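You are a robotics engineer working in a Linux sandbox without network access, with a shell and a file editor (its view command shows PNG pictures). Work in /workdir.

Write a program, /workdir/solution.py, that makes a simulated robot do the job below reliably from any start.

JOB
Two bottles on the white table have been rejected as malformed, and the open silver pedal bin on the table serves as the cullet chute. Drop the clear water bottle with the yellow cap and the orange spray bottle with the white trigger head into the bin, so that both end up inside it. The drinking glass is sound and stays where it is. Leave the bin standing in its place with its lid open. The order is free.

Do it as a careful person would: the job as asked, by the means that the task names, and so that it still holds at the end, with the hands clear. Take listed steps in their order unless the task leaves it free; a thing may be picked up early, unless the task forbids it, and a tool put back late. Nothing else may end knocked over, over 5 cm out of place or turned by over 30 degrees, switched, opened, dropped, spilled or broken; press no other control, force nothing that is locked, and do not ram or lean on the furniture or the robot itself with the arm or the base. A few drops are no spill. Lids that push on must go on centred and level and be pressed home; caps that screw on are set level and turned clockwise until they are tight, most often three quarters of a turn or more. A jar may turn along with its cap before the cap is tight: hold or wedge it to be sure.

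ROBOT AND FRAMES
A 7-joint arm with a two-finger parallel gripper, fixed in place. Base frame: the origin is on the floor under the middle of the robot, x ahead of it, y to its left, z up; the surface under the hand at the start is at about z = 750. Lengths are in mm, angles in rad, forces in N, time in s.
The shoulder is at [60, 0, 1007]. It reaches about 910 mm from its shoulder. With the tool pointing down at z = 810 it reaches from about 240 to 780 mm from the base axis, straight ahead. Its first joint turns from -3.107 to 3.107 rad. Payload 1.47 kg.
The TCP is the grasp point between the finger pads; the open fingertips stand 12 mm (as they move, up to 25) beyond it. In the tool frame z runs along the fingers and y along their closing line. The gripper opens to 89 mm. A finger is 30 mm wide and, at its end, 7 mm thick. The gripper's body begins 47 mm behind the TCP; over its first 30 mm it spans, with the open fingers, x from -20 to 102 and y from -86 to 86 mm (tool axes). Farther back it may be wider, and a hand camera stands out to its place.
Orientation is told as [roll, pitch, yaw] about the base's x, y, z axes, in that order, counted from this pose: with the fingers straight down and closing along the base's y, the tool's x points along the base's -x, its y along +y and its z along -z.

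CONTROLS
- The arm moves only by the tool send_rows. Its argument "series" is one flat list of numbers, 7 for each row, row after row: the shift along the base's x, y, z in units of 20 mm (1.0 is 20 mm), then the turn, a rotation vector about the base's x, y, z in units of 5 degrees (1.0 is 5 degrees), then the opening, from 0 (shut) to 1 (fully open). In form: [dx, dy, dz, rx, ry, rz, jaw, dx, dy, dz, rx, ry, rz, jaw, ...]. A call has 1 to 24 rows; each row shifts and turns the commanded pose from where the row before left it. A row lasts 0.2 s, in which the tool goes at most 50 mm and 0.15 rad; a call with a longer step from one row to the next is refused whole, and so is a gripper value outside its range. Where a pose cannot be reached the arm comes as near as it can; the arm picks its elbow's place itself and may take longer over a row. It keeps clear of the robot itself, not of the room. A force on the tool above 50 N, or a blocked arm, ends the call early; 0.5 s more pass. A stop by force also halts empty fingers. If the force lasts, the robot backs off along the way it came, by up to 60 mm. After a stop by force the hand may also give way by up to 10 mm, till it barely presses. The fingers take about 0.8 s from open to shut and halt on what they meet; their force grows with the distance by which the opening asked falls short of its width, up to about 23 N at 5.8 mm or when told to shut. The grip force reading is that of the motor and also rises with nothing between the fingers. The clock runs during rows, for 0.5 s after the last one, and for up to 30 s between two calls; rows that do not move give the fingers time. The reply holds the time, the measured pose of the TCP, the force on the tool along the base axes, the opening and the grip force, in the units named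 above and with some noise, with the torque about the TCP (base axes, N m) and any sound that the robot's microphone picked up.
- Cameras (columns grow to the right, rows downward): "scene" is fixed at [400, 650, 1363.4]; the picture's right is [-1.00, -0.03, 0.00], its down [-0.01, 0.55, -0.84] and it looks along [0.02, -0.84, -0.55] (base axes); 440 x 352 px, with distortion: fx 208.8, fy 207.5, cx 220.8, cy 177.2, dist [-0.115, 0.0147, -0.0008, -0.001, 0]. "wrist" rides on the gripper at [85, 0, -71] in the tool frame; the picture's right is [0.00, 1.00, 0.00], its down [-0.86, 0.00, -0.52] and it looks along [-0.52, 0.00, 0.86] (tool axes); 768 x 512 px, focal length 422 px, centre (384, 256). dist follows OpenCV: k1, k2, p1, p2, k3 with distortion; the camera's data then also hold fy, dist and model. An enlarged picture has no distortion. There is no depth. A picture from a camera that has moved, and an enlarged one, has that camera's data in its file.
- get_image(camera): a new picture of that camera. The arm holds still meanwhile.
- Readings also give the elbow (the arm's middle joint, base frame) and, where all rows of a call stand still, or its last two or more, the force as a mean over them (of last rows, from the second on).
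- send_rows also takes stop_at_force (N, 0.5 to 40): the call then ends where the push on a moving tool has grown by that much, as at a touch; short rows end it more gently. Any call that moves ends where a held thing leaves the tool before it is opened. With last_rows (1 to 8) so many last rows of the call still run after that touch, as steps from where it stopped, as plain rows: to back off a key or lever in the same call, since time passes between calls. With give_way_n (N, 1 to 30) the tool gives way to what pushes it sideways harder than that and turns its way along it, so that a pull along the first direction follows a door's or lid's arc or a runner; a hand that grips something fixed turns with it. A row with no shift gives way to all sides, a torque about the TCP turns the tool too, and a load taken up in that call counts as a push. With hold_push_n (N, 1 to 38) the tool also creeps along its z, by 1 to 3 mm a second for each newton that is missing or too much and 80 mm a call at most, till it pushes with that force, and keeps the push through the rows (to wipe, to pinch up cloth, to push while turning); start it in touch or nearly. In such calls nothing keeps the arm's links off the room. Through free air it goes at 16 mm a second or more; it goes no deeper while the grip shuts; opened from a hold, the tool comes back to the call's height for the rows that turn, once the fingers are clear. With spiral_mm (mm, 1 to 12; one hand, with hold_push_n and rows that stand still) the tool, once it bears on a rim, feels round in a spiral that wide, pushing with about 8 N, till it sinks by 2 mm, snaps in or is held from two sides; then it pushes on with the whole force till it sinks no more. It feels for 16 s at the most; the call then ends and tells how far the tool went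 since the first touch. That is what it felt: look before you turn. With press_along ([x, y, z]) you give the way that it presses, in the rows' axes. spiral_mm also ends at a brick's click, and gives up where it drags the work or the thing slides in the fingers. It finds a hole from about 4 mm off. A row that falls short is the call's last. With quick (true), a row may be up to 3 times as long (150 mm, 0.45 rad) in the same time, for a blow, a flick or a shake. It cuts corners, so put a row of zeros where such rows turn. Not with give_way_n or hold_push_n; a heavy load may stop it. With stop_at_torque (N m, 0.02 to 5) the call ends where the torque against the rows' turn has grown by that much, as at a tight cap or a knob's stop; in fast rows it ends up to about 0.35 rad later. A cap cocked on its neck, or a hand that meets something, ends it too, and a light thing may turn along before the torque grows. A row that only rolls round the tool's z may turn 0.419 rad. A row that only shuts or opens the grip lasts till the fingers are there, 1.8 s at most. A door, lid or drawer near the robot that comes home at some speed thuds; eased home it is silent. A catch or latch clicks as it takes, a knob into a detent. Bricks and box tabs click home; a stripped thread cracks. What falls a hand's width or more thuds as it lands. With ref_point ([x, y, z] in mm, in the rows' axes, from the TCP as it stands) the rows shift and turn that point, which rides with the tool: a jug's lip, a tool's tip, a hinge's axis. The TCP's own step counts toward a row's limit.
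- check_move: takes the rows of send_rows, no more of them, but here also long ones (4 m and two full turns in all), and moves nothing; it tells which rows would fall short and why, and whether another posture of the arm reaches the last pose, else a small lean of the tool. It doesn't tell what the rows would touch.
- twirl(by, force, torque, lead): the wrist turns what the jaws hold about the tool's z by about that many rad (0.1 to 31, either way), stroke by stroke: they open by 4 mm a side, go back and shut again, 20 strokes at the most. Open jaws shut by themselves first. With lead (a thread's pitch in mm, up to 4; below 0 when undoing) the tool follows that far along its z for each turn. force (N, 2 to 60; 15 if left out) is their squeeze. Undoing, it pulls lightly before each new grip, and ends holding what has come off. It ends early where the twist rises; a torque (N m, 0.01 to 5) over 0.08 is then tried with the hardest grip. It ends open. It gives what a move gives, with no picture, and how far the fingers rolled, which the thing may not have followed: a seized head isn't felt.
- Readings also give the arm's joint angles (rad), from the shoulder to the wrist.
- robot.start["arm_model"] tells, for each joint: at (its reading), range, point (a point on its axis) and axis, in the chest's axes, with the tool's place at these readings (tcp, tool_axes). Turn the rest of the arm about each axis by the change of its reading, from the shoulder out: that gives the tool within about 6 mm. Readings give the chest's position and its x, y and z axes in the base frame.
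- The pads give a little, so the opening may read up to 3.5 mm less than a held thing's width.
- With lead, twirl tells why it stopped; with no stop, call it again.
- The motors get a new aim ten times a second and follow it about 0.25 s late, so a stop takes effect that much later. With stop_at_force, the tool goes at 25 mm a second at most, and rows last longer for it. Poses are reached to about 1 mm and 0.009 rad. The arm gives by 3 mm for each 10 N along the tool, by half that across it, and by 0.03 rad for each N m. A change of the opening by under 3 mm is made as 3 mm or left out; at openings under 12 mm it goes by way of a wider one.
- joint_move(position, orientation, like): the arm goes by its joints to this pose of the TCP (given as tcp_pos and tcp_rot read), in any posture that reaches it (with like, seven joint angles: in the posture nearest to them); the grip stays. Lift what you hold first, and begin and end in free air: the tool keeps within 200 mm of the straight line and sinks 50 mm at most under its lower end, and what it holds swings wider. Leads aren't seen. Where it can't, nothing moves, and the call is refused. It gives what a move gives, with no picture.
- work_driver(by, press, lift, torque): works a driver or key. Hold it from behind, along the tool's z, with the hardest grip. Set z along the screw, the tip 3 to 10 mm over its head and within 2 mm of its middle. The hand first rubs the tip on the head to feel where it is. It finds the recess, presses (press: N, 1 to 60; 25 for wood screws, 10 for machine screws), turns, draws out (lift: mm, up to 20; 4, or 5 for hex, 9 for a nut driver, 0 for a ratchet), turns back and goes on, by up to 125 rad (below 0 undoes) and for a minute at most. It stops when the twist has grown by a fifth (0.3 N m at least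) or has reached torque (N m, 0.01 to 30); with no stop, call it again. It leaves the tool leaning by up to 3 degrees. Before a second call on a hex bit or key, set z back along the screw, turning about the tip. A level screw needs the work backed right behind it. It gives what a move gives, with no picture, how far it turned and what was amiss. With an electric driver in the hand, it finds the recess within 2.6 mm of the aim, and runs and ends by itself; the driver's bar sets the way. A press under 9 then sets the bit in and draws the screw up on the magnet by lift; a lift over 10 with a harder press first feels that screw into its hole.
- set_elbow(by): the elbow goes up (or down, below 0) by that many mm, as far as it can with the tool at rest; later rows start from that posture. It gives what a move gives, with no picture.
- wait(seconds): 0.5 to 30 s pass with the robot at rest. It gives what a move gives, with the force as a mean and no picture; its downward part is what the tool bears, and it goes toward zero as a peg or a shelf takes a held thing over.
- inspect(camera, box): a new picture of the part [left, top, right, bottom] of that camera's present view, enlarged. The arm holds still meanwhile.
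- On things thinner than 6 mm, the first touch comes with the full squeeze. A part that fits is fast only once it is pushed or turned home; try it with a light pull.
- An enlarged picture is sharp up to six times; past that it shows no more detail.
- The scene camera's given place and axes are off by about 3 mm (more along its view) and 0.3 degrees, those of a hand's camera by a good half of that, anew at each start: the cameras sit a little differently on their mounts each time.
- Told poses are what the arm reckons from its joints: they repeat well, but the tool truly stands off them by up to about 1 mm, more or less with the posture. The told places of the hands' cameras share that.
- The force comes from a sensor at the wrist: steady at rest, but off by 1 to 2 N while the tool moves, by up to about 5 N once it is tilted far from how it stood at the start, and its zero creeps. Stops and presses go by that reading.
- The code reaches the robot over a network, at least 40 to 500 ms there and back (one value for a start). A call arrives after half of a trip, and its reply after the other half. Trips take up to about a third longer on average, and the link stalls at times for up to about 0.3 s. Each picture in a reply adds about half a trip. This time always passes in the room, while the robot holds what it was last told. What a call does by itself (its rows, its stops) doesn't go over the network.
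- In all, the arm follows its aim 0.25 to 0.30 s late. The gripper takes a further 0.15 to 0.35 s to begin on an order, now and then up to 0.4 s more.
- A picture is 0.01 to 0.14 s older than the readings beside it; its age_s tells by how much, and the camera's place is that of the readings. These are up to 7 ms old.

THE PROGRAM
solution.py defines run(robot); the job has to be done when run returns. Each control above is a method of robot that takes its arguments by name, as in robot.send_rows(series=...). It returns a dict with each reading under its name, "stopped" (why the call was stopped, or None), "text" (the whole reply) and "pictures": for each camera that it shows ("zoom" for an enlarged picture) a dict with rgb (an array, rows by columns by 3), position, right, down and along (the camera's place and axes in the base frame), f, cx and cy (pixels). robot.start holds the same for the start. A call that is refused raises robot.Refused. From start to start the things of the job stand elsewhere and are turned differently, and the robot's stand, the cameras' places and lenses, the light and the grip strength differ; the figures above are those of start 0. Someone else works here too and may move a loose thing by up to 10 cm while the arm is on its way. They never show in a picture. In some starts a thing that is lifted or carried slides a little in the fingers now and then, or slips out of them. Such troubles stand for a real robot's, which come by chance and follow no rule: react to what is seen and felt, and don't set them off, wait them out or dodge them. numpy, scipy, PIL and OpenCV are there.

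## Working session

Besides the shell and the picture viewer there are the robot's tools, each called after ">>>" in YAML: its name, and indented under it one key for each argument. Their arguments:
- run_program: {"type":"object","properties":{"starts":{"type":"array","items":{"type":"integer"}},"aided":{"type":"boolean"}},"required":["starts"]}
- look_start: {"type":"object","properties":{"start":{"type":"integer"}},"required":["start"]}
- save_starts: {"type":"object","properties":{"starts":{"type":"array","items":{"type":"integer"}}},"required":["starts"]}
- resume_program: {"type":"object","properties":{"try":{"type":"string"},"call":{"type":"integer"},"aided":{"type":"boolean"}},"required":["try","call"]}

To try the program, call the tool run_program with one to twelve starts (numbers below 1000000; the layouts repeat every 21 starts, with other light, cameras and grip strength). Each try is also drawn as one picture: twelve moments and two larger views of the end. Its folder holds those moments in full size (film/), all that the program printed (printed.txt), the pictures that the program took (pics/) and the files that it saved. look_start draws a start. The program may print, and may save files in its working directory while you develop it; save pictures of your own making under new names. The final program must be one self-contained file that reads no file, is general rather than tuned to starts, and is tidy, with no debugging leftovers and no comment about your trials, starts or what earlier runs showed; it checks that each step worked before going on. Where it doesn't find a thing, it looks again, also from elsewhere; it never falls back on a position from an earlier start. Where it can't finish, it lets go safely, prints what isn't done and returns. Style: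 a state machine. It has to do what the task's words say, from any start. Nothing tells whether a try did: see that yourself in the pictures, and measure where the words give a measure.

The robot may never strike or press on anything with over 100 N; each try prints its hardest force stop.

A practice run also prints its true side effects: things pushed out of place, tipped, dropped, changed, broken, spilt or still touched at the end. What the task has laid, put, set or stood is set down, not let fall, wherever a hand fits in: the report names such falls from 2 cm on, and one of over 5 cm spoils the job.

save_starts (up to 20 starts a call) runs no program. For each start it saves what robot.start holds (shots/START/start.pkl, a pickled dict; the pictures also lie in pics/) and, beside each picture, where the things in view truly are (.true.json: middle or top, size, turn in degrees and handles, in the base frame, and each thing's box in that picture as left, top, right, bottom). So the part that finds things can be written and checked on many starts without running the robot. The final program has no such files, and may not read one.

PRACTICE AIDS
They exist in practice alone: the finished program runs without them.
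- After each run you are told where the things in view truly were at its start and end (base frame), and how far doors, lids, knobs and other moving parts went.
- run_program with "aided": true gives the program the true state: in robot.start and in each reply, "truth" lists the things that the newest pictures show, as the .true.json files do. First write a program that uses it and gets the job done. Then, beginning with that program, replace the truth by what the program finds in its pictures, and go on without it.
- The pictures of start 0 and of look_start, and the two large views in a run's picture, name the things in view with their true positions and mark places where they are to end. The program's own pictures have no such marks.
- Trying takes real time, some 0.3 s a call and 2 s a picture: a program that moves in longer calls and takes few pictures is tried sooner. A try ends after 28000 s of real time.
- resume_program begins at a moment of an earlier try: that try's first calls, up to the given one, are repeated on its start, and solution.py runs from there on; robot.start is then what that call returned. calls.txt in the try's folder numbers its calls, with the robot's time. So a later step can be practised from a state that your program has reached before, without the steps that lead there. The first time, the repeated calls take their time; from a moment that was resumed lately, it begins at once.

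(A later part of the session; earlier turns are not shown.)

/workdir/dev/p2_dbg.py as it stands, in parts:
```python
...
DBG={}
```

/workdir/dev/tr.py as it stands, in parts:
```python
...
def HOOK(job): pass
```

View /workdir/runs/021_start74/film.png

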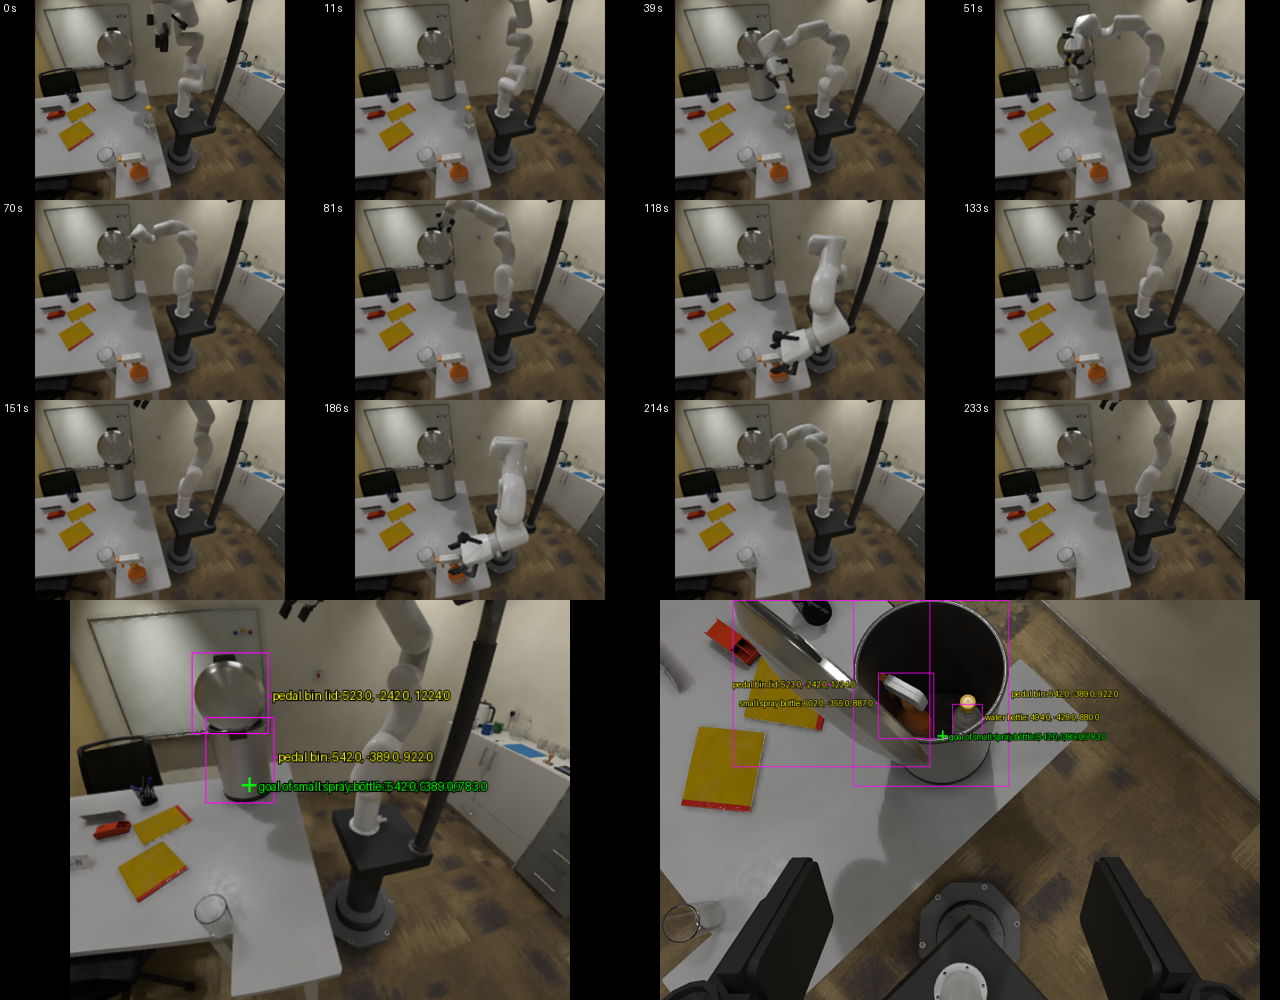

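>>> run_program:
  starts: [1]

```text
start 1: the simulator could not run this start; take another
```

>>> run_program:
  starts: [81,82,83,84,86,87,88,92,101,1013,20011,300007]

```text
start 81: the program ran to its end; ended at 140 s after 74 calls; force stops 0; side effects: none; picture: runs/023_start81/film.png
truly, at the start (base frame, mm): water bottle middle [242.0, 390.0, 856.0], turned -98.0 degrees; pedal bin middle [625.0, 30.0, 922.0], turned 120.0 degrees; small spray bottle middle [412.0, 251.0, 862.0], turned 123.0 degrees; pedal bin lid middle [497.0, -45.0, 1224.0], turned to 94.0 degrees (shut 0.0, open 94.0); small spray bottle trigger middle [429.0, 225.0, 930.0], turned to -0.0 degrees (shut 0.0, open 20.0); lid middle [242.0, 390.0, 960.0], turned -98.0 degrees
truly, at the end (base frame, mm): water bottle middle [609.0, 91.0, 880.0], turned -105.0 degrees; pedal bin middle [625.0, 30.0, 922.0], turned 120.0 degrees; small spray bottle middle [645.0, -29.0, 886.0], turned 130.0 degrees; pedal bin lid middle [497.0, -45.0, 1224.0], turned to 94.0 degrees (shut 0.0, open 94.0)
truly, parts that move: pedal bin lid turns from 0 (shut) to 94 (open) degrees: 94 at the start, 94 to 94 on the way, 94 at the end; small spray bottle trigger turns from 0 (shut) to 20 (open) degrees: -0 at the start, -0 to -0 on the way, -0 at the end; pedal turns from 0 (shut) to 6 (open) degrees: -0 at the start, -0 to -0 on the way, -0 at the end
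Done: both bottles are in the bin.

start 82: the program ran to its end; ended at 175 s after 98 calls; force stops 0; side effects: none; picture: runs/023_start82/film.png
truly, at the start (base frame, mm): water bottle middle [548.0, -409.0, 856.0], turned -102.0 degrees; pedal bin middle [322.0, -600.0, 922.0], turned -17.0 degrees; small spray bottle middle [663.0, -190.0, 862.0], turned 2.0 degrees; pedal bin lid middle [367.0, -458.0, 1224.0], turned to 94.0 degrees (shut 0.0, open 94.0)
truly, at the end (base frame, mm): water bottle middle [255.0, -609.0, 880.0], turned -59.0 degrees; pedal bin middle [323.0, -600.0, 922.0], turned -17.0 degrees; pedal bin lid middle [367.0, -459.0, 1224.0], turned to 94.0 degrees (shut 0.0, open 94.0)
truly, parts that move: pedal bin lid turns from 0 (shut) to 94 (open) degrees: 94 at the start, 94 to 94 on the way, 94 at the end; small spray bottle trigger turns from 0 (shut) to 20 (open) degrees: -0 at the start, -0 to -0 on the way, -0 at the end; left notepad cover turns from 0 (shut) to 182 (open) degrees: -0 at the start, -0 to -0 on the way, -0 at the end; pedal turns from 0 (shut) to 6 (open) degrees: -0 at the start, -0 to -0 on the way, -0 at the end
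Done: both bottles are in the bin.

start 83: the program ran to its end; ended at 167 s after 79 calls; force stops 0; side effects: none; picture: runs/023_start83/film.png
truly, at the start (base frame, mm): water bottle middle [468.0, 451.0, 856.0], turned -140.0 degrees; pedal bin middle [554.0, 135.0, 922.0], turned 27.0 degrees; small spray bottle middle [349.0, 472.0, 862.0], turned 160.0 degrees; pedal bin lid middle [486.0, 266.0, 1224.0], turned to 94.0 degrees (shut 0.0, open 94.0)
truly, at the end (base frame, mm): water bottle middle [538.0, 72.0, 880.0], turned -134.0 degrees; pedal bin middle [554.0, 135.0, 922.0], turned 27.0 degrees; small spray bottle middle [504.0, 188.0, 886.0], turned -163.0 degrees; pedal bin lid middle [486.0, 266.0, 1224.0], turned to 94.0 degrees (shut 0.0, open 94.0)
truly, parts that move: pedal bin lid turns from 0 (shut) to 94 (open) degrees: 94 at the start, 94 to 94 on the way, 94 at the end; small spray bottle trigger turns from 0 (shut) to 20 (open) degrees: -0 at the start, -0 to -0 on the way, -0 at the end; pedal turns from 0 (shut) to 6 (open) degrees: -0 at the start, -0 to -0 on the way, -0 at the end
Done: both bottles are in the bin.

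start 84: the program ran to its end; ended at 180 s after 101 calls; force stops 0; side effects: none; picture: runs/023_start84/film.png
truly, at the start (base frame, mm): water bottle middle [336.0, 370.0, 856.0], turned -81.0 degrees; pedal bin middle [457.0, -173.0, 922.0], turned -176.0 degrees; small spray bottle middle [469.0, 371.0, 862.0], turned 149.0 degrees; lid middle [336.0, 370.0, 960.0], turned -81.0 degrees
truly, at the end (base frame, mm): water bottle middle [474.0, -124.0, 880.0], turned -145.0 degrees; pedal bin middle [457.0, -173.0, 922.0], turned -176.0 degrees; small spray bottle middle [425.0, -239.0, 886.0], turned 146.0 degrees; pedal bin lid middle [467.0, -321.0, 1224.0], turned to 94.0 degrees (shut 0.0, open 94.0)
truly, parts that move: pedal bin lid turns from 0 (shut) to 94 (open) degrees: 94 at the start, 94 to 94 on the way, 94 at the end; small spray bottle trigger turns from 0 (shut) to 20 (open) degrees: -0 at the start, -0 to -0 on the way, -0 at the end; pedal turns from 0 (shut) to 6 (open) degrees: -0 at the start, -0 to -0 on the way, -0 at the end
Setback with the spray bottle: it slipped out of the fingers.
Done: both bottles are in the bin.

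start 86: the program ran to its end; ended at 125 s after 66 calls; force stops 0; side effects: none; picture: runs/023_start86/film.png
truly, at the start (base frame, mm): water bottle middle [496.0, 454.0, 856.0], turned 135.0 degrees; pedal bin middle [532.0, 19.0, 922.0], turned 86.0 degrees; small spray bottle middle [455.0, 636.0, 862.0], turned -128.0 degrees; pedal bin lid middle [384.0, 30.0, 1224.0], turned to 94.0 degrees (shut 0.0, open 94.0)
truly, at the end (base frame, mm): water bottle middle [551.0, 96.0, 883.0], turned 107.0 degrees; pedal bin middle [532.0, 19.0, 922.0], turned 86.0 degrees; small spray bottle middle [553.0, 15.0, 876.0], turned -178.0 degrees; pedal bin lid middle [384.0, 30.0, 1224.0], turned to 94.0 degrees (shut 0.0, open 94.0)
truly, parts that move: pedal bin lid turns from 0 (shut) to 94 (open) degrees: 94 at the start, 94 to 94 on the way, 94 at the end; small spray bottle trigger turns from 0 (shut) to 20 (open) degrees: -0 at the start, -0 to -0 on the way, -0 at the end
Done: both bottles are in the bin.

start 87: the program ran to its end; ended at 241 s after 117 calls; force stops 0; side effects: none; picture: runs/023_start87/film.png
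truly, at the start (base frame, mm): water bottle middle [532.0, -54.0, 856.0], turned 146.0 degrees; pedal bin middle [436.0, -420.0, 922.0], turned -9.0 degrees; small spray bottle middle [712.0, -43.0, 862.0], turned -63.0 degrees; pedal bin lid middle [458.0, -274.0, 1224.0], turned to 94.0 degrees (shut 0.0, open 94.0); lid middle [532.0, -54.0, 960.0], turned 146.0 degrees
truly, at the end (base frame, mm): water bottle middle [377.0, -425.0, 880.0], turned 141.0 degrees; pedal bin middle [436.0, -420.0, 922.0], turned -9.0 degrees; small spray bottle middle [482.0, -452.0, 886.0], turned -10.0 degrees; pedal bin lid middle [458.0, -274.0, 1224.0], turned to 94.0 degrees (shut 0.0, open 94.0)
truly, parts that move: pedal bin lid turns from 0 (shut) to 94 (open) degrees: 94 at the start, 94 to 94 on the way, 94 at the end; small spray bottle trigger turns from 0 (shut) to 20 (open) degrees: -0 at the start, -0 to -0 on the way, -0 at the end; pedal turns from 0 (shut) to 6 (open) degrees: -0 at the start, -0 to -0 on the way, -0 at the end; left notepad cover turns from 0 (shut) to 182 (open) degrees: -0 at the start, -0 to -0 on the way, -0 at the end
Setback with the spray bottle: it slipped out of the fingers.
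Done: both bottles are in the bin.

start 88: the program ran to its end; ended at 121 s after 63 calls; force stops 0; side effects: none; picture: runs/023_start88/film.png
truly, at the start (base frame, mm): water bottle middle [779.0, 53.0, 856.0], turned -125.0 degrees; pedal bin middle [470.0, -414.0, 922.0], turned -128.0 degrees; small spray bottle middle [866.0, 157.0, 862.0], turned -177.0 degrees
truly, at the end (base frame, mm): water bottle middle [420.0, -454.0, 880.0], turned 157.0 degrees; pedal bin middle [470.0, -414.0, 922.0], turned -128.0 degrees; small spray bottle middle [544.0, -404.0, 886.0], turned 70.0 degrees
truly, parts that move: pedal bin lid turns from 0 (shut) to 94 (open) degrees: 94 at the start, 94 to 94 on the way, 94 at the end; small spray bottle trigger turns from 0 (shut) to 20 (open) degrees: -0 at the start, -0 to -0 on the way, -0 at the end; pedal turns from 0 (shut) to 6 (open) degrees: -0 at the start, -0 to -0 on the way, -0 at the end
Done: both bottles are in the bin.

start 92: the program ran to its end; ended at 147 s after 70 calls; force stops 0; side effects: none; picture: runs/023_start92/film.png
truly, at the start (base frame, mm): water bottle middle [469.0, 324.0, 856.0], turned 41.0 degrees; pedal bin middle [476.0, -152.0, 922.0], turned -89.0 degrees; small spray bottle middle [535.0, 610.0, 862.0], turned 130.0 degrees; lid middle [469.0, 324.0, 960.0], turned 41.0 degrees
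truly, at the end (base frame, mm): water bottle middle [485.0, -157.0, 806.0], turned -40.0 degrees; pedal bin middle [476.0, -152.0, 922.0], turned -89.0 degrees; small spray bottle middle [438.0, -101.0, 886.0], turned 59.0 degrees; pedal bin lid middle [624.0, -149.0, 1224.0], turned to 94.0 degrees (shut 0.0, open 94.0)
truly, parts that move: pedal bin lid turns from 0 (shut) to 94 (open) degrees: 94 at the start, 94 to 94 on the way, 94 at the end; small spray bottle trigger turns from 0 (shut) to 20 (open) degrees: -0 at the start, -0 to -0 on the way, -0 at the end; pedal turns from 0 (shut) to 6 (open) degrees: -0 at the start, -0 to -0 on the way, -0 at the end
Done: both bottles are in the bin.

start 101: the program ran to its end; ended at 178 s after 103 calls; force stops 0; side effects: none; picture: runs/023_start101/film.png
truly, at the start (base frame, mm): water bottle middle [500.0, 184.0, 856.0], turned 84.0 degrees; pedal bin middle [524.0, -31.0, 922.0], turned 169.0 degrees; small spray bottle middle [671.0, 421.0, 862.0], turned -170.0 degrees; lid middle [500.0, 184.0, 960.0], turned 84.0 degrees; pedal bin lid middle [496.0, -176.0, 1224.0], turned to 94.0 degrees (shut 0.0, open 94.0)
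truly, at the end (base frame, mm): water bottle middle [506.0, 25.0, 880.0], turned 88.0 degrees; pedal bin middle [524.0, -31.0, 922.0], turned 169.0 degrees; small spray bottle middle [527.0, -102.0, 886.0], turned 140.0 degrees; pedal bin lid middle [496.0, -176.0, 1224.0], turned to 94.0 degrees (shut 0.0, open 94.0)
truly, parts that move: pedal bin lid turns from 0 (shut) to 94 (open) degrees: 94 at the start, 94 to 94 on the way, 94 at the end; pedal turns from 0 (shut) to 6 (open) degrees: -0 at the start, -0 to -0 on the way, -0 at the end; left notepad cover turns from 0 (shut) to 182 (open) degrees: -0 at the start, -0 to -0 on the way, -0 at the end; small spray bottle trigger turns from 0 (shut) to 20 (open) degrees: -0 at the start, -0 to -0 on the way, -0 at the end
Setback with the spray bottle: it slipped out of the fingers.
Done: both bottles are in the bin.

start 1013: the program ran to its end; ended at 133 s after 69 calls; force stops 0; side effects: none; picture: runs/023_start1013/film.png
truly, at the start (base frame, mm): water bottle middle [504.0, 89.0, 856.0], turned 48.0 degrees; pedal bin middle [453.0, -121.0, 922.0], turned 176.0 degrees; small spray bottle middle [497.0, 362.0, 862.0], turned -79.0 degrees
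truly, at the end (base frame, mm): water bottle middle [501.0, -163.0, 880.0], turned 116.0 degrees; pedal bin middle [453.0, -121.0, 922.0], turned 176.0 degrees; small spray bottle middle [486.0, -71.0, 886.0], turned 153.0 degrees; pedal bin lid middle [444.0, -269.0, 1224.0], turned to 94.0 degrees (shut 0.0, open 94.0)
truly, parts that move: pedal bin lid turns from 0 (shut) to 94 (open) degrees: 94 at the start, 94 to 94 on the way, 94 at the end; pedal turns from 0 (shut) to 6 (open) degrees: -0 at the start, -0 to -0 on the way, -0 at the end; small spray bottle trigger turns from 0 (shut) to 20 (open) degrees: -0 at the start, -0 to -0 on the way, -0 at the end
Done: both bottles are in the bin.

start 20011: the program ran to its end; ended at 161 s after 95 calls; force stops 0; side effects: none; picture: runs/023_start20011/film.png
truly, at the start (base frame, mm): water bottle middle [548.0, -409.0, 856.0], turned -102.0 degrees; pedal bin middle [323.0, -600.0, 922.0], turned -17.0 degrees; small spray bottle middle [663.0, -190.0, 862.0], turned 2.0 degrees; pedal bin lid middle [367.0, -458.0, 1224.0], turned to 94.0 degrees (shut 0.0, open 94.0)
truly, at the end (base frame, mm): pedal bin middle [322.0, -600.0, 922.0], turned -17.0 degrees; small spray bottle middle [330.0, -650.0, 881.0], turned -18.0 degrees; pedal bin lid middle [367.0, -458.0, 1224.0], turned to 94.0 degrees (shut 0.0, open 94.0)
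truly, parts that move: pedal bin lid turns from 0 (shut) to 94 (open) degrees: 94 at the start, 94 to 94 on the way, 94 at the end; small spray bottle trigger turns from 0 (shut) to 20 (open) degrees: -0 at the start, -0 to -0 on the way, -0 at the end; left notepad cover turns from 0 (shut) to 182 (open) degrees: -0 at the start, -0 to -0 on the way, -0 at the end; pedal turns from 0 (shut) to 6 (open) degrees: -0 at the start, -0 to -0 on the way, -0 at the end
Done: both bottles are in the bin.

start 300007: the simulator could not run this start; take another
```

```bash
cd /workdir && python3 - <<'E'
import glob
from PIL import Image
rows=[]
for s in (82,20011):
    fs=sorted(glob.glob(f'runs/023_start{s}/pics/*wrist*.png'))
    print(s,[f.split('/')[-1] for f in fs][-3:])
    rows.append(fs[-2:])
W=Image.new('RGB',(768*2,512*2))
for j,r in enumerate(rows):
    for i,f in enumerate(r): W.paste(Image.open(f),(768*i,512*j))
W.save('dev/last_inbin.png')
E
```

```text
82 ['103_wrist.png', '114_wrist.png', '116_wrist.png']
20011 ['099_wrist.png', '109_wrist.png', '111_wrist.png']
```

View /workdir/dev/last_inbin.png

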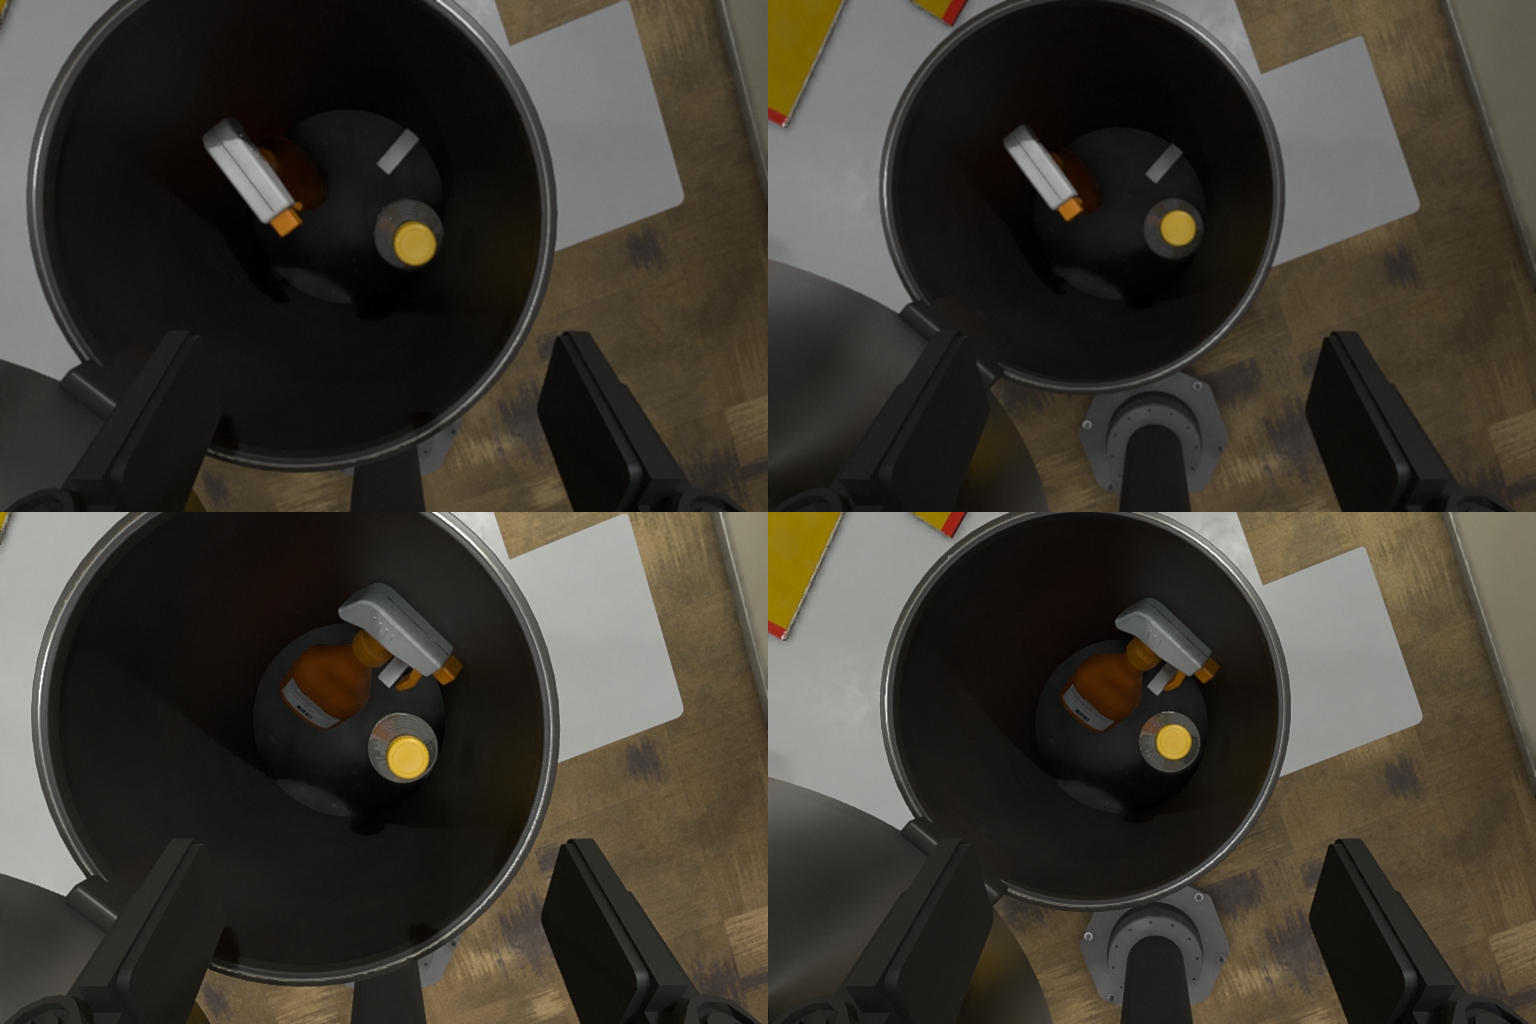

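>>> run_program:
  starts: [210002,210003,210004,210008,210009,210011,210013,210015,210016,210018,210020,210021]

```text
start 210002: the program ran to its end; ended at 113 s after 67 calls; force stops 0; side effects: none; picture: runs/024_start210002/film.png
truly, at the start (base frame, mm): water bottle middle [496.0, 454.0, 856.0], turned 135.0 degrees; pedal bin middle [532.0, 19.0, 922.0], turned 86.0 degrees; small spray bottle middle [455.0, 636.0, 862.0], turned -129.0 degrees; pedal bin lid middle [384.0, 30.0, 1224.0], turned to 94.0 degrees (shut 0.0, open 94.0)
truly, at the end (base frame, mm): water bottle middle [550.0, 75.0, 880.0], turned 107.0 degrees; pedal bin middle [532.0, 19.0, 922.0], turned 86.0 degrees; small spray bottle middle [577.0, 21.0, 886.0], turned -109.0 degrees; pedal bin lid middle [385.0, 30.0, 1224.0], turned to 94.0 degrees (shut 0.0, open 94.0)
truly, parts that move: pedal bin lid turns from 0 (shut) to 94 (open) degrees: 94 at the start, 94 to 94 on the way, 94 at the end; small spray bottle trigger turns from 0 (shut) to 20 (open) degrees: -0 at the start, -0 to -0 on the way, -0 at the end
Done: both bottles are in the bin.

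start 210003: the program ran to its end; ended at 154 s after 72 calls; force stops 0; side effects: none; picture: runs/024_start210003/film.png
truly, at the start (base frame, mm): water bottle middle [532.0, -54.0, 856.0], turned 146.0 degrees; pedal bin middle [436.0, -420.0, 922.0], turned -9.0 degrees; small spray bottle middle [712.0, -43.0, 862.0], turned -63.0 degrees; pedal bin lid middle [458.0, -274.0, 1224.0], turned to 94.0 degrees (shut 0.0, open 94.0); lid middle [532.0, -54.0, 960.0], turned 146.0 degrees
truly, at the end (base frame, mm): water bottle middle [375.0, -424.0, 880.0], turned 141.0 degrees; pedal bin middle [436.0, -420.0, 922.0], turned -9.0 degrees; small spray bottle middle [488.0, -434.0, 886.0], turned -20.0 degrees; pedal bin lid middle [458.0, -274.0, 1224.0], turned to 94.0 degrees (shut 0.0, open 94.0)
truly, parts that move: pedal bin lid turns from 0 (shut) to 94 (open) degrees: 94 at the start, 94 to 94 on the way, 94 at the end; small spray bottle trigger turns from 0 (shut) to 20 (open) degrees: -0 at the start, -0 to -0 on the way, -0 at the end; pedal turns from 0 (shut) to 6 (open) degrees: -0 at the start, -0 to -0 on the way, -0 at the end
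Done: both bottles are in the bin.

start 210004: the program ran to its end; ended at 113 s after 62 calls; force stops 0; side effects: none; picture: runs/024_start210004/film.png
truly, at the start (base frame, mm): water bottle middle [779.0, 53.0, 856.0], turned -125.0 degrees; pedal bin middle [470.0, -414.0, 922.0], turned -128.0 degrees; small spray bottle middle [866.0, 157.0, 862.0], turned -177.0 degrees
truly, at the end (base frame, mm): water bottle middle [491.0, -357.0, 880.0], turned -162.0 degrees; pedal bin middle [470.0, -414.0, 922.0], turned -128.0 degrees; small spray bottle middle [431.0, -467.0, 886.0], turned 133.0 degrees
truly, parts that move: pedal bin lid turns from 0 (shut) to 94 (open) degrees: 94 at the start, 94 to 94 on the way, 94 at the end; small spray bottle trigger turns from 0 (shut) to 20 (open) degrees: -0 at the start, -0 to -0 on the way, -0 at the end; pedal turns from 0 (shut) to 6 (open) degrees: -0 at the start, -0 to -0 on the way, -0 at the end
Done: both bottles are in the bin.

start 210008: the program ran to its end; ended at 114 s after 69 calls; force stops 0; side effects: none; picture: runs/024_start210008/film.png
truly, at the start (base frame, mm): water bottle middle [469.0, 324.0, 856.0], turned 41.0 degrees; pedal bin middle [476.0, -152.0, 922.0], turned -89.0 degrees; small spray bottle middle [535.0, 610.0, 862.0], turned 130.0 degrees; pedal bin lid middle [624.0, -149.0, 1224.0], turned to 94.0 degrees (shut 0.0, open 94.0)
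truly, at the end (base frame, mm): water bottle middle [498.0, -91.0, 880.0], turned -25.0 degrees; pedal bin middle [476.0, -152.0, 922.0], turned -89.0 degrees; small spray bottle middle [496.0, -213.0, 886.0], turned 20.0 degrees; pedal bin lid middle [624.0, -149.0, 1224.0], turned to 94.0 degrees (shut 0.0, open 94.0)
truly, parts that move: pedal bin lid turns from 0 (shut) to 94 (open) degrees: 94 at the start, 94 to 94 on the way, 94 at the end; small spray bottle trigger turns from 0 (shut) to 20 (open) degrees: -0 at the start, -0 to -0 on the way, -0 at the end; pedal turns from 0 (shut) to 6 (open) degrees: -0 at the start, -0 to -0 on the way, -0 at the end
Done: both bottles are in the bin.

start 210009: the program ran to its end; ended at 513 s after 271 calls; force stops 0; side effects: none; picture: runs/024_start210009/film.png
truly, at the start (base frame, mm): water bottle middle [401.0, 676.0, 856.0], turned -109.0 degrees; pedal bin middle [555.0, -12.0, 922.0], turned 23.0 degrees; small spray bottle middle [441.0, 567.0, 862.0], turned 152.0 degrees; pedal bin lid middle [498.0, 125.0, 1224.0], turned to 94.0 degrees (shut 0.0, open 94.0)
truly, at the end (base frame, mm): pedal bin middle [556.0, -12.0, 922.0], turned 23.0 degrees; pedal bin lid middle [499.0, 125.0, 1224.0], turned to 94.0 degrees (shut 0.0, open 94.0)
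truly, parts that move: pedal bin lid turns from 0 (shut) to 94 (open) degrees: 94 at the start, 94 to 94 on the way, 94 at the end; pedal turns from 0 (shut) to 6 (open) degrees: -0 at the start, -0 to -0 on the way, -0 at the end; small spray bottle trigger turns from 0 (shut) to 20 (open) degrees: -0 at the start, -0 to -0 on the way, -0 at the end; right notepad cover turns from 0 (shut) to 182 (open) degrees: -0 at the start, -0 to -0 on the way, -0 at the end; left notepad cover turns from 0 (shut) to 182 (open) degrees: -0 at the start, -0 to -0 on the way, -0 at the end
Setback with the spray bottle: it slipped out of the fingers.
Setback with the spray bottle: it slipped out of the fingers.
Setback with the spray bottle: it slipped out of the fingers.
Setback with the spray bottle: it slipped out of the fingers.
Done: both bottles are in the bin.

start 210011: the program ran to its end; ended at 190 s after 84 calls; force stops 0; side effects: none; picture: runs/024_start210011/film.png
truly, at the start (base frame, mm): water bottle middle [351.0, 147.0, 856.0], turned 70.0 degrees; pedal bin middle [542.0, -389.0, 922.0], turned 7.0 degrees; small spray bottle middle [452.0, 430.0, 862.0], turned 179.0 degrees; lid middle [351.0, 147.0, 960.0], turned 70.0 degrees; pedal bin lid middle [523.0, -242.0, 1224.0], turned to 94.0 degrees (shut 0.0, open 94.0)
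truly, at the end (base frame, mm): water bottle middle [495.0, -433.0, 880.0], turned -85.0 degrees; pedal bin middle [542.0, -389.0, 922.0], turned 7.0 degrees; small spray bottle middle [608.0, -368.0, 888.0], turned -180.0 degrees; pedal bin lid middle [523.0, -242.0, 1224.0], turned to 94.0 degrees (shut 0.0, open 94.0)
truly, parts that move: pedal bin lid turns from 0 (shut) to 94 (open) degrees: 94 at the start, 94 to 94 on the way, 94 at the end; small spray bottle trigger turns from 0 (shut) to 20 (open) degrees: -0 at the start, -0 to -0 on the way, -0 at the end; pedal turns from 0 (shut) to 6 (open) degrees: -0 at the start, -0 to -0 on the way, -0 at the end
Done: both bottles are in the bin.

start 210013: the program ran to its end; ended at 245 s after 134 calls; force stops 0; side effects: none; picture: runs/024_start210013/film.png
truly, at the start (base frame, mm): water bottle middle [557.0, 553.0, 856.0], turned 172.0 degrees; pedal bin middle [541.0, 28.0, 922.0], turned -40.0 degrees; small spray bottle middle [442.0, 539.0, 862.0], turned 135.0 degrees
truly, at the end (base frame, mm): water bottle middle [522.0, 96.0, 880.0], turned 113.0 degrees; pedal bin middle [541.0, 28.0, 922.0], turned -40.0 degrees; small spray bottle middle [559.0, -31.0, 886.0], turned 23.0 degrees; pedal bin lid middle [636.0, 141.0, 1224.0], turned to 94.0 degrees (shut 0.0, open 94.0)
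truly, parts that move: pedal bin lid turns from 0 (shut) to 94 (open) degrees: 94 at the start, 94 to 94 on the way, 94 at the end; small spray bottle trigger turns from 0 (shut) to 20 (open) degrees: -0 at the start, -0 to -0 on the way, -0 at the end; left notepad cover turns from 0 (shut) to 182 (open) degrees: -0 at the start, -0 to -0 on the way, -0 at the end; pedal turns from 0 (shut) to 6 (open) degrees: -0 at the start, -0 to -0 on the way, -0 at the end
Setback with the spray bottle: it slipped out of the fingers.
Setback with the spray bottle: it slipped out of the fingers.
Done: both bottles are in the bin.

start 210015: the program ran to its end; ended at 214 s after 111 calls; force stops 0; side effects: none; picture: runs/024_start210015/film.png
truly, at the start (base frame, mm): water bottle middle [515.0, 271.0, 856.0], turned 94.0 degrees; pedal bin middle [571.0, 1.0, 922.0], turned 70.0 degrees; small spray bottle middle [561.0, 482.0, 862.0], turned 154.0 degrees; pedal bin lid middle [432.0, 51.0, 1224.0], turned to 94.0 degrees (shut 0.0, open 94.0)
truly, at the end (base frame, mm): water bottle middle [592.0, -58.0, 880.0], turned 164.0 degrees; pedal bin middle [571.0, 1.0, 922.0], turned 70.0 degrees; small spray bottle middle [638.0, 7.0, 886.0], turned 111.0 degrees; pedal bin lid middle [432.0, 51.0, 1224.0], turned to 94.0 degrees (shut 0.0, open 94.0)
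truly, parts that move: pedal bin lid turns from 0 (shut) to 94 (open) degrees: 94 at the start, 94 to 94 on the way, 94 at the end; small spray bottle trigger turns from 0 (shut) to 20 (open) degrees: -0 at the start, -0 to -0 on the way, -0 at the end; left notepad cover turns from 0 (shut) to 182 (open) degrees: -0 at the start, -0 to -0 on the way, -0 at the end
Setback with the spray bottle: it slipped out of the fingers.
Done: both bottles are in the bin.

start 210016: the program ran to its end; ended at 160 s after 71 calls; force stops 0; side effects: none; picture: runs/024_start210016/film.png
truly, at the start (base frame, mm): water bottle middle [439.0, -7.0, 856.0], turned 86.0 degrees; pedal bin middle [420.0, -277.0, 922.0], turned 11.0 degrees; small spray bottle middle [365.0, 265.0, 862.0], turned 168.0 degrees; pedal bin lid middle [392.0, -132.0, 1224.0], turned to 94.0 degrees (shut 0.0, open 94.0); lid middle [439.0, -7.0, 960.0], turned 86.0 degrees; small spray bottle trigger middle [395.0, 259.0, 930.0], turned to -0.0 degrees (shut 0.0, open 20.0)
truly, at the end (base frame, mm): water bottle middle [369.0, -316.0, 880.0], turned 151.0 degrees; pedal bin middle [420.0, -277.0, 922.0], turned 11.0 degrees; small spray bottle middle [486.0, -266.0, 886.0], turned 152.0 degrees; pedal bin lid middle [393.0, -132.0, 1224.0], turned to 94.0 degrees (shut 0.0, open 94.0)
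truly, parts that move: pedal bin lid turns from 0 (shut) to 94 (open) degrees: 94 at the start, 94 to 94 on the way, 94 at the end; small spray bottle trigger turns from 0 (shut) to 20 (open) degrees: -0 at the start, -0 to -0 on the way, -0 at the end; left notepad cover turns from 0 (shut) to 182 (open) degrees: -0 at the start, -0 to -0 on the way, -0 at the end; pedal turns from 0 (shut) to 6 (open) degrees: -0 at the start, -0 to -0 on the way, -0 at the end
Done: both bottles are in the bin.

start 210018: the program ran to its end; ended at 129 s after 74 calls; force stops 0; side effects: none; picture: runs/024_start210018/film.png
truly, at the start (base frame, mm): water bottle middle [242.0, 390.0, 856.0], turned -98.0 degrees; pedal bin middle [625.0, 30.0, 922.0], turned 120.0 degrees; small spray bottle middle [412.0, 251.0, 862.0], turned 123.0 degrees; pedal bin lid middle [497.0, -45.0, 1224.0], turned to 94.0 degrees (shut 0.0, open 94.0); small spray bottle trigger middle [429.0, 225.0, 930.0], turned to -0.0 degrees (shut 0.0, open 20.0); lid middle [242.0, 390.0, 960.0], turned -98.0 degrees
truly, at the end (base frame, mm): water bottle middle [634.0, 36.0, 806.0], turned -167.0 degrees; pedal bin middle [626.0, 30.0, 922.0], turned 120.0 degrees; small spray bottle middle [700.0, 52.0, 886.0], turned 107.0 degrees; pedal bin lid middle [498.0, -44.0, 1224.0], turned to 94.0 degrees (shut 0.0, open 94.0)
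truly, parts that move: pedal bin lid turns from 0 (shut) to 94 (open) degrees: 94 at the start, 94 to 94 on the way, 94 at the end; small spray bottle trigger turns from 0 (shut) to 20 (open) degrees: -0 at the start, -0 to -0 on the way, -0 at the end; pedal turns from 0 (shut) to 6 (open) degrees: -0 at the start, -0 to -0 on the way, -0 at the end
Done: both bottles are in the bin.

start 210020: the program ran to its end; ended at 237 s after 111 calls; force stops 0; side effects: none; picture: runs/024_start210020/film.png
truly, at the start (base frame, mm): water bottle middle [468.0, 451.0, 856.0], turned -140.0 degrees; pedal bin middle [554.0, 135.0, 922.0], turned 27.0 degrees; small spray bottle middle [349.0, 472.0, 862.0], turned 160.0 degrees; pedal bin lid middle [486.0, 266.0, 1224.0], turned to 94.0 degrees (shut 0.0, open 94.0)
truly, at the end (base frame, mm): water bottle middle [536.0, 72.0, 880.0], turned -134.0 degrees; pedal bin middle [554.0, 135.0, 922.0], turned 27.0 degrees; small spray bottle middle [602.0, 164.0, 886.0], turned -164.0 degrees; pedal bin lid middle [487.0, 267.0, 1224.0], turned to 94.0 degrees (shut 0.0, open 94.0)
truly, parts that move: pedal bin lid turns from 0 (shut) to 94 (open) degrees: 94 at the start, 94 to 94 on the way, 94 at the end; small spray bottle trigger turns from 0 (shut) to 20 (open) degrees: -0 at the start, -0 to -0 on the way, -0 at the end; pedal turns from 0 (shut) to 6 (open) degrees: -0 at the start, -0 to -0 on the way, -0 at the end
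Setback with the spray bottle: it slipped out of the fingers.
Done: both bottles are in the bin.

start 210021: the program ran to its end; ended at 124 s after 69 calls; force stops 0; side effects: none; picture: runs/024_start210021/film.png
truly, at the start (base frame, mm): water bottle middle [336.0, 370.0, 856.0], turned -82.0 degrees; pedal bin middle [457.0, -173.0, 922.0], turned -176.0 degrees; small spray bottle middle [469.0, 371.0, 862.0], turned 149.0 degrees; pedal bin lid middle [467.0, -321.0, 1224.0], turned to 94.0 degrees (shut 0.0, open 94.0)
truly, at the end (base frame, mm): water bottle middle [478.0, -114.0, 880.0], turned -143.0 degrees; pedal bin middle [457.0, -173.0, 922.0], turned -176.0 degrees; small spray bottle middle [420.0, -235.0, 886.0], turned 149.0 degrees; pedal bin lid middle [467.0, -321.0, 1224.0], turned to 94.0 degrees (shut 0.0, open 94.0)
truly, parts that move: pedal bin lid turns from 0 (shut) to 94 (open) degrees: 94 at the start, 94 to 94 on the way, 94 at the end; small spray bottle trigger turns from 0 (shut) to 20 (open) degrees: -0 at the start, -0 to -0 on the way, -0 at the end; pedal turns from 0 (shut) to 6 (open) degrees: -0 at the start, -0 to -0 on the way, -0 at the end
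Done: both bottles are in the bin.
```

View /workdir/runs/023_start87/film.png

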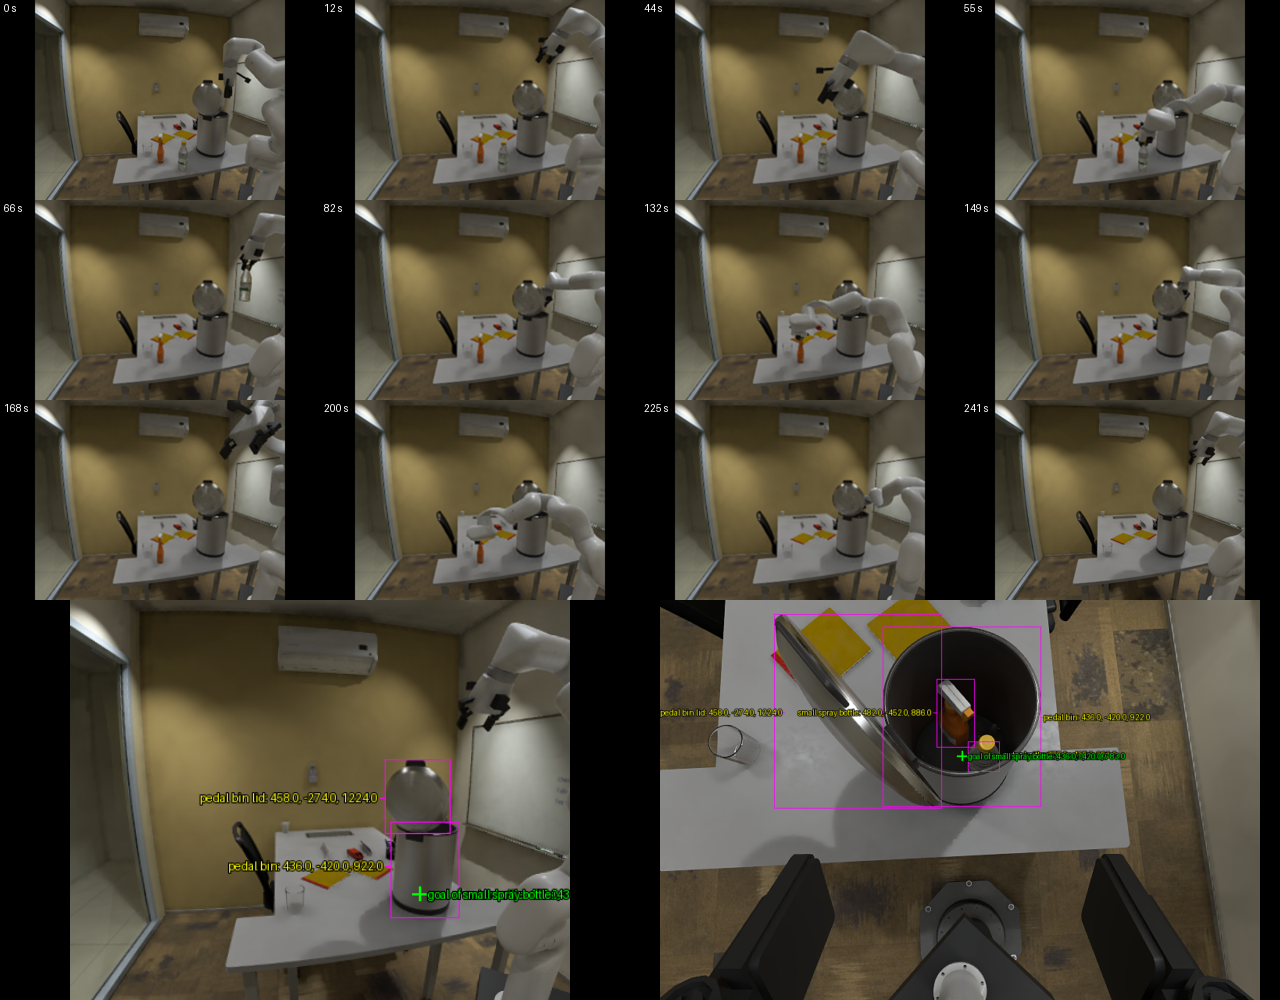

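```bash
cd /workdir && python3 - <<'E'
import glob
from PIL import Image
fs=sorted(glob.glob('runs/024_start210009/pics/*wrist*.png'))[-6:]
W=Image.new('RGB',(512*3,341*2))
for i,f in enumerate(fs): W.paste(Image.open(f).resize((512,341)),(512*(i%3),341*(i//3)))
W.save('dev/last_inbin2.png')
E
md5sum solution.py; grep -c "DBG\|HOOK\|open(" solution.py; for d in runs/021_* runs/023_* runs/024_*; do [ -f $d/printed.txt ] && echo $d $(grep -c Setback $d/printed.txt) $(grep -c "^Done" $d/printed.txt); done | awk '{n++; s+=$2; t+=($2>0); d+=$3} END{print n,"tries",s,"slips in",t,"tries; done",d}'
```

```text
2e8b458294170671faa1891d2de5d69d  solution.py
0
35 tries 12 slips in 8 tries; done 35
```

View /workdir/dev/last_inbin2.png

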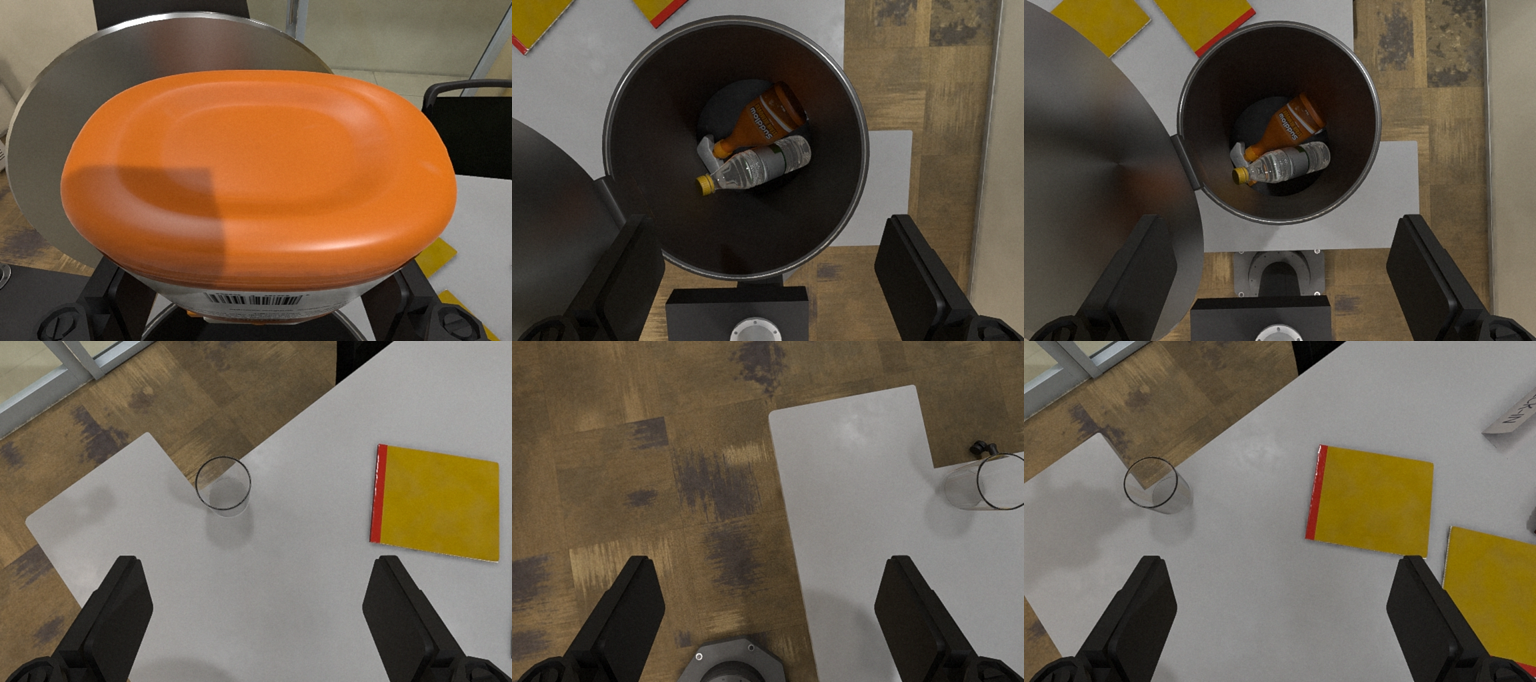

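View /workdir/runs/024_start210009/film.png

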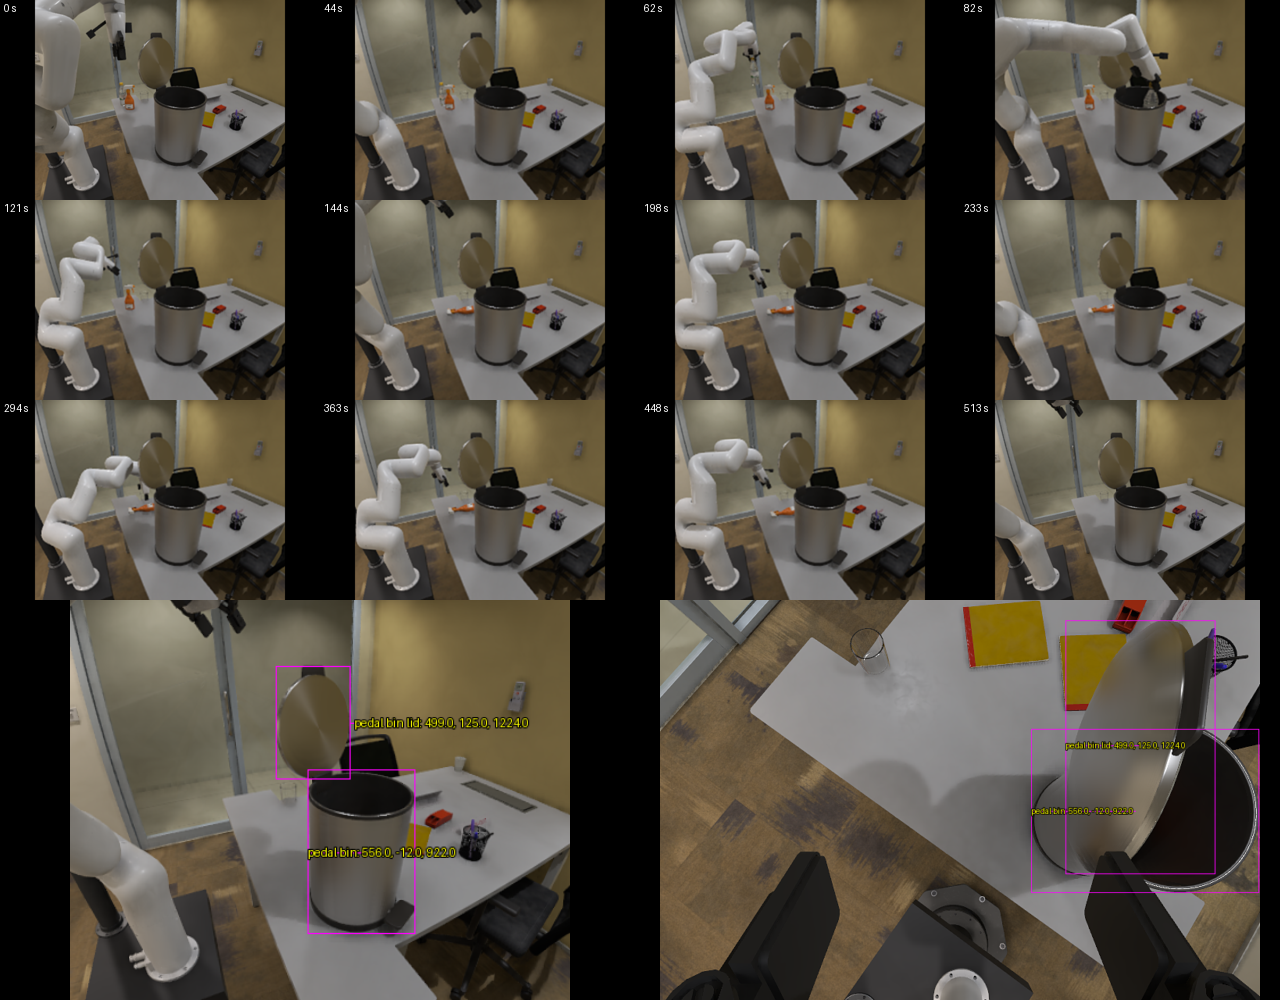

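```bash
cd /workdir && python3 - <<'E'
from PIL import Image
ds=['023_start84','023_start101','024_start210013','024_start210015','024_start210020']
W=Image.new('RGB',(250*6,200*5))
for j,d in enumerate(ds):
    im=Image.open(f'runs/{d}/film.png')
    for i,k in enumerate(range(5,11)):
        x,y=320*(k%4)+35,200*(k//4)
        W.paste(im.crop((x,y,x+250,y+200)),(250*i,200*j))
W.save('dev/slips_final.png')
E
```

```text
(no output)
```

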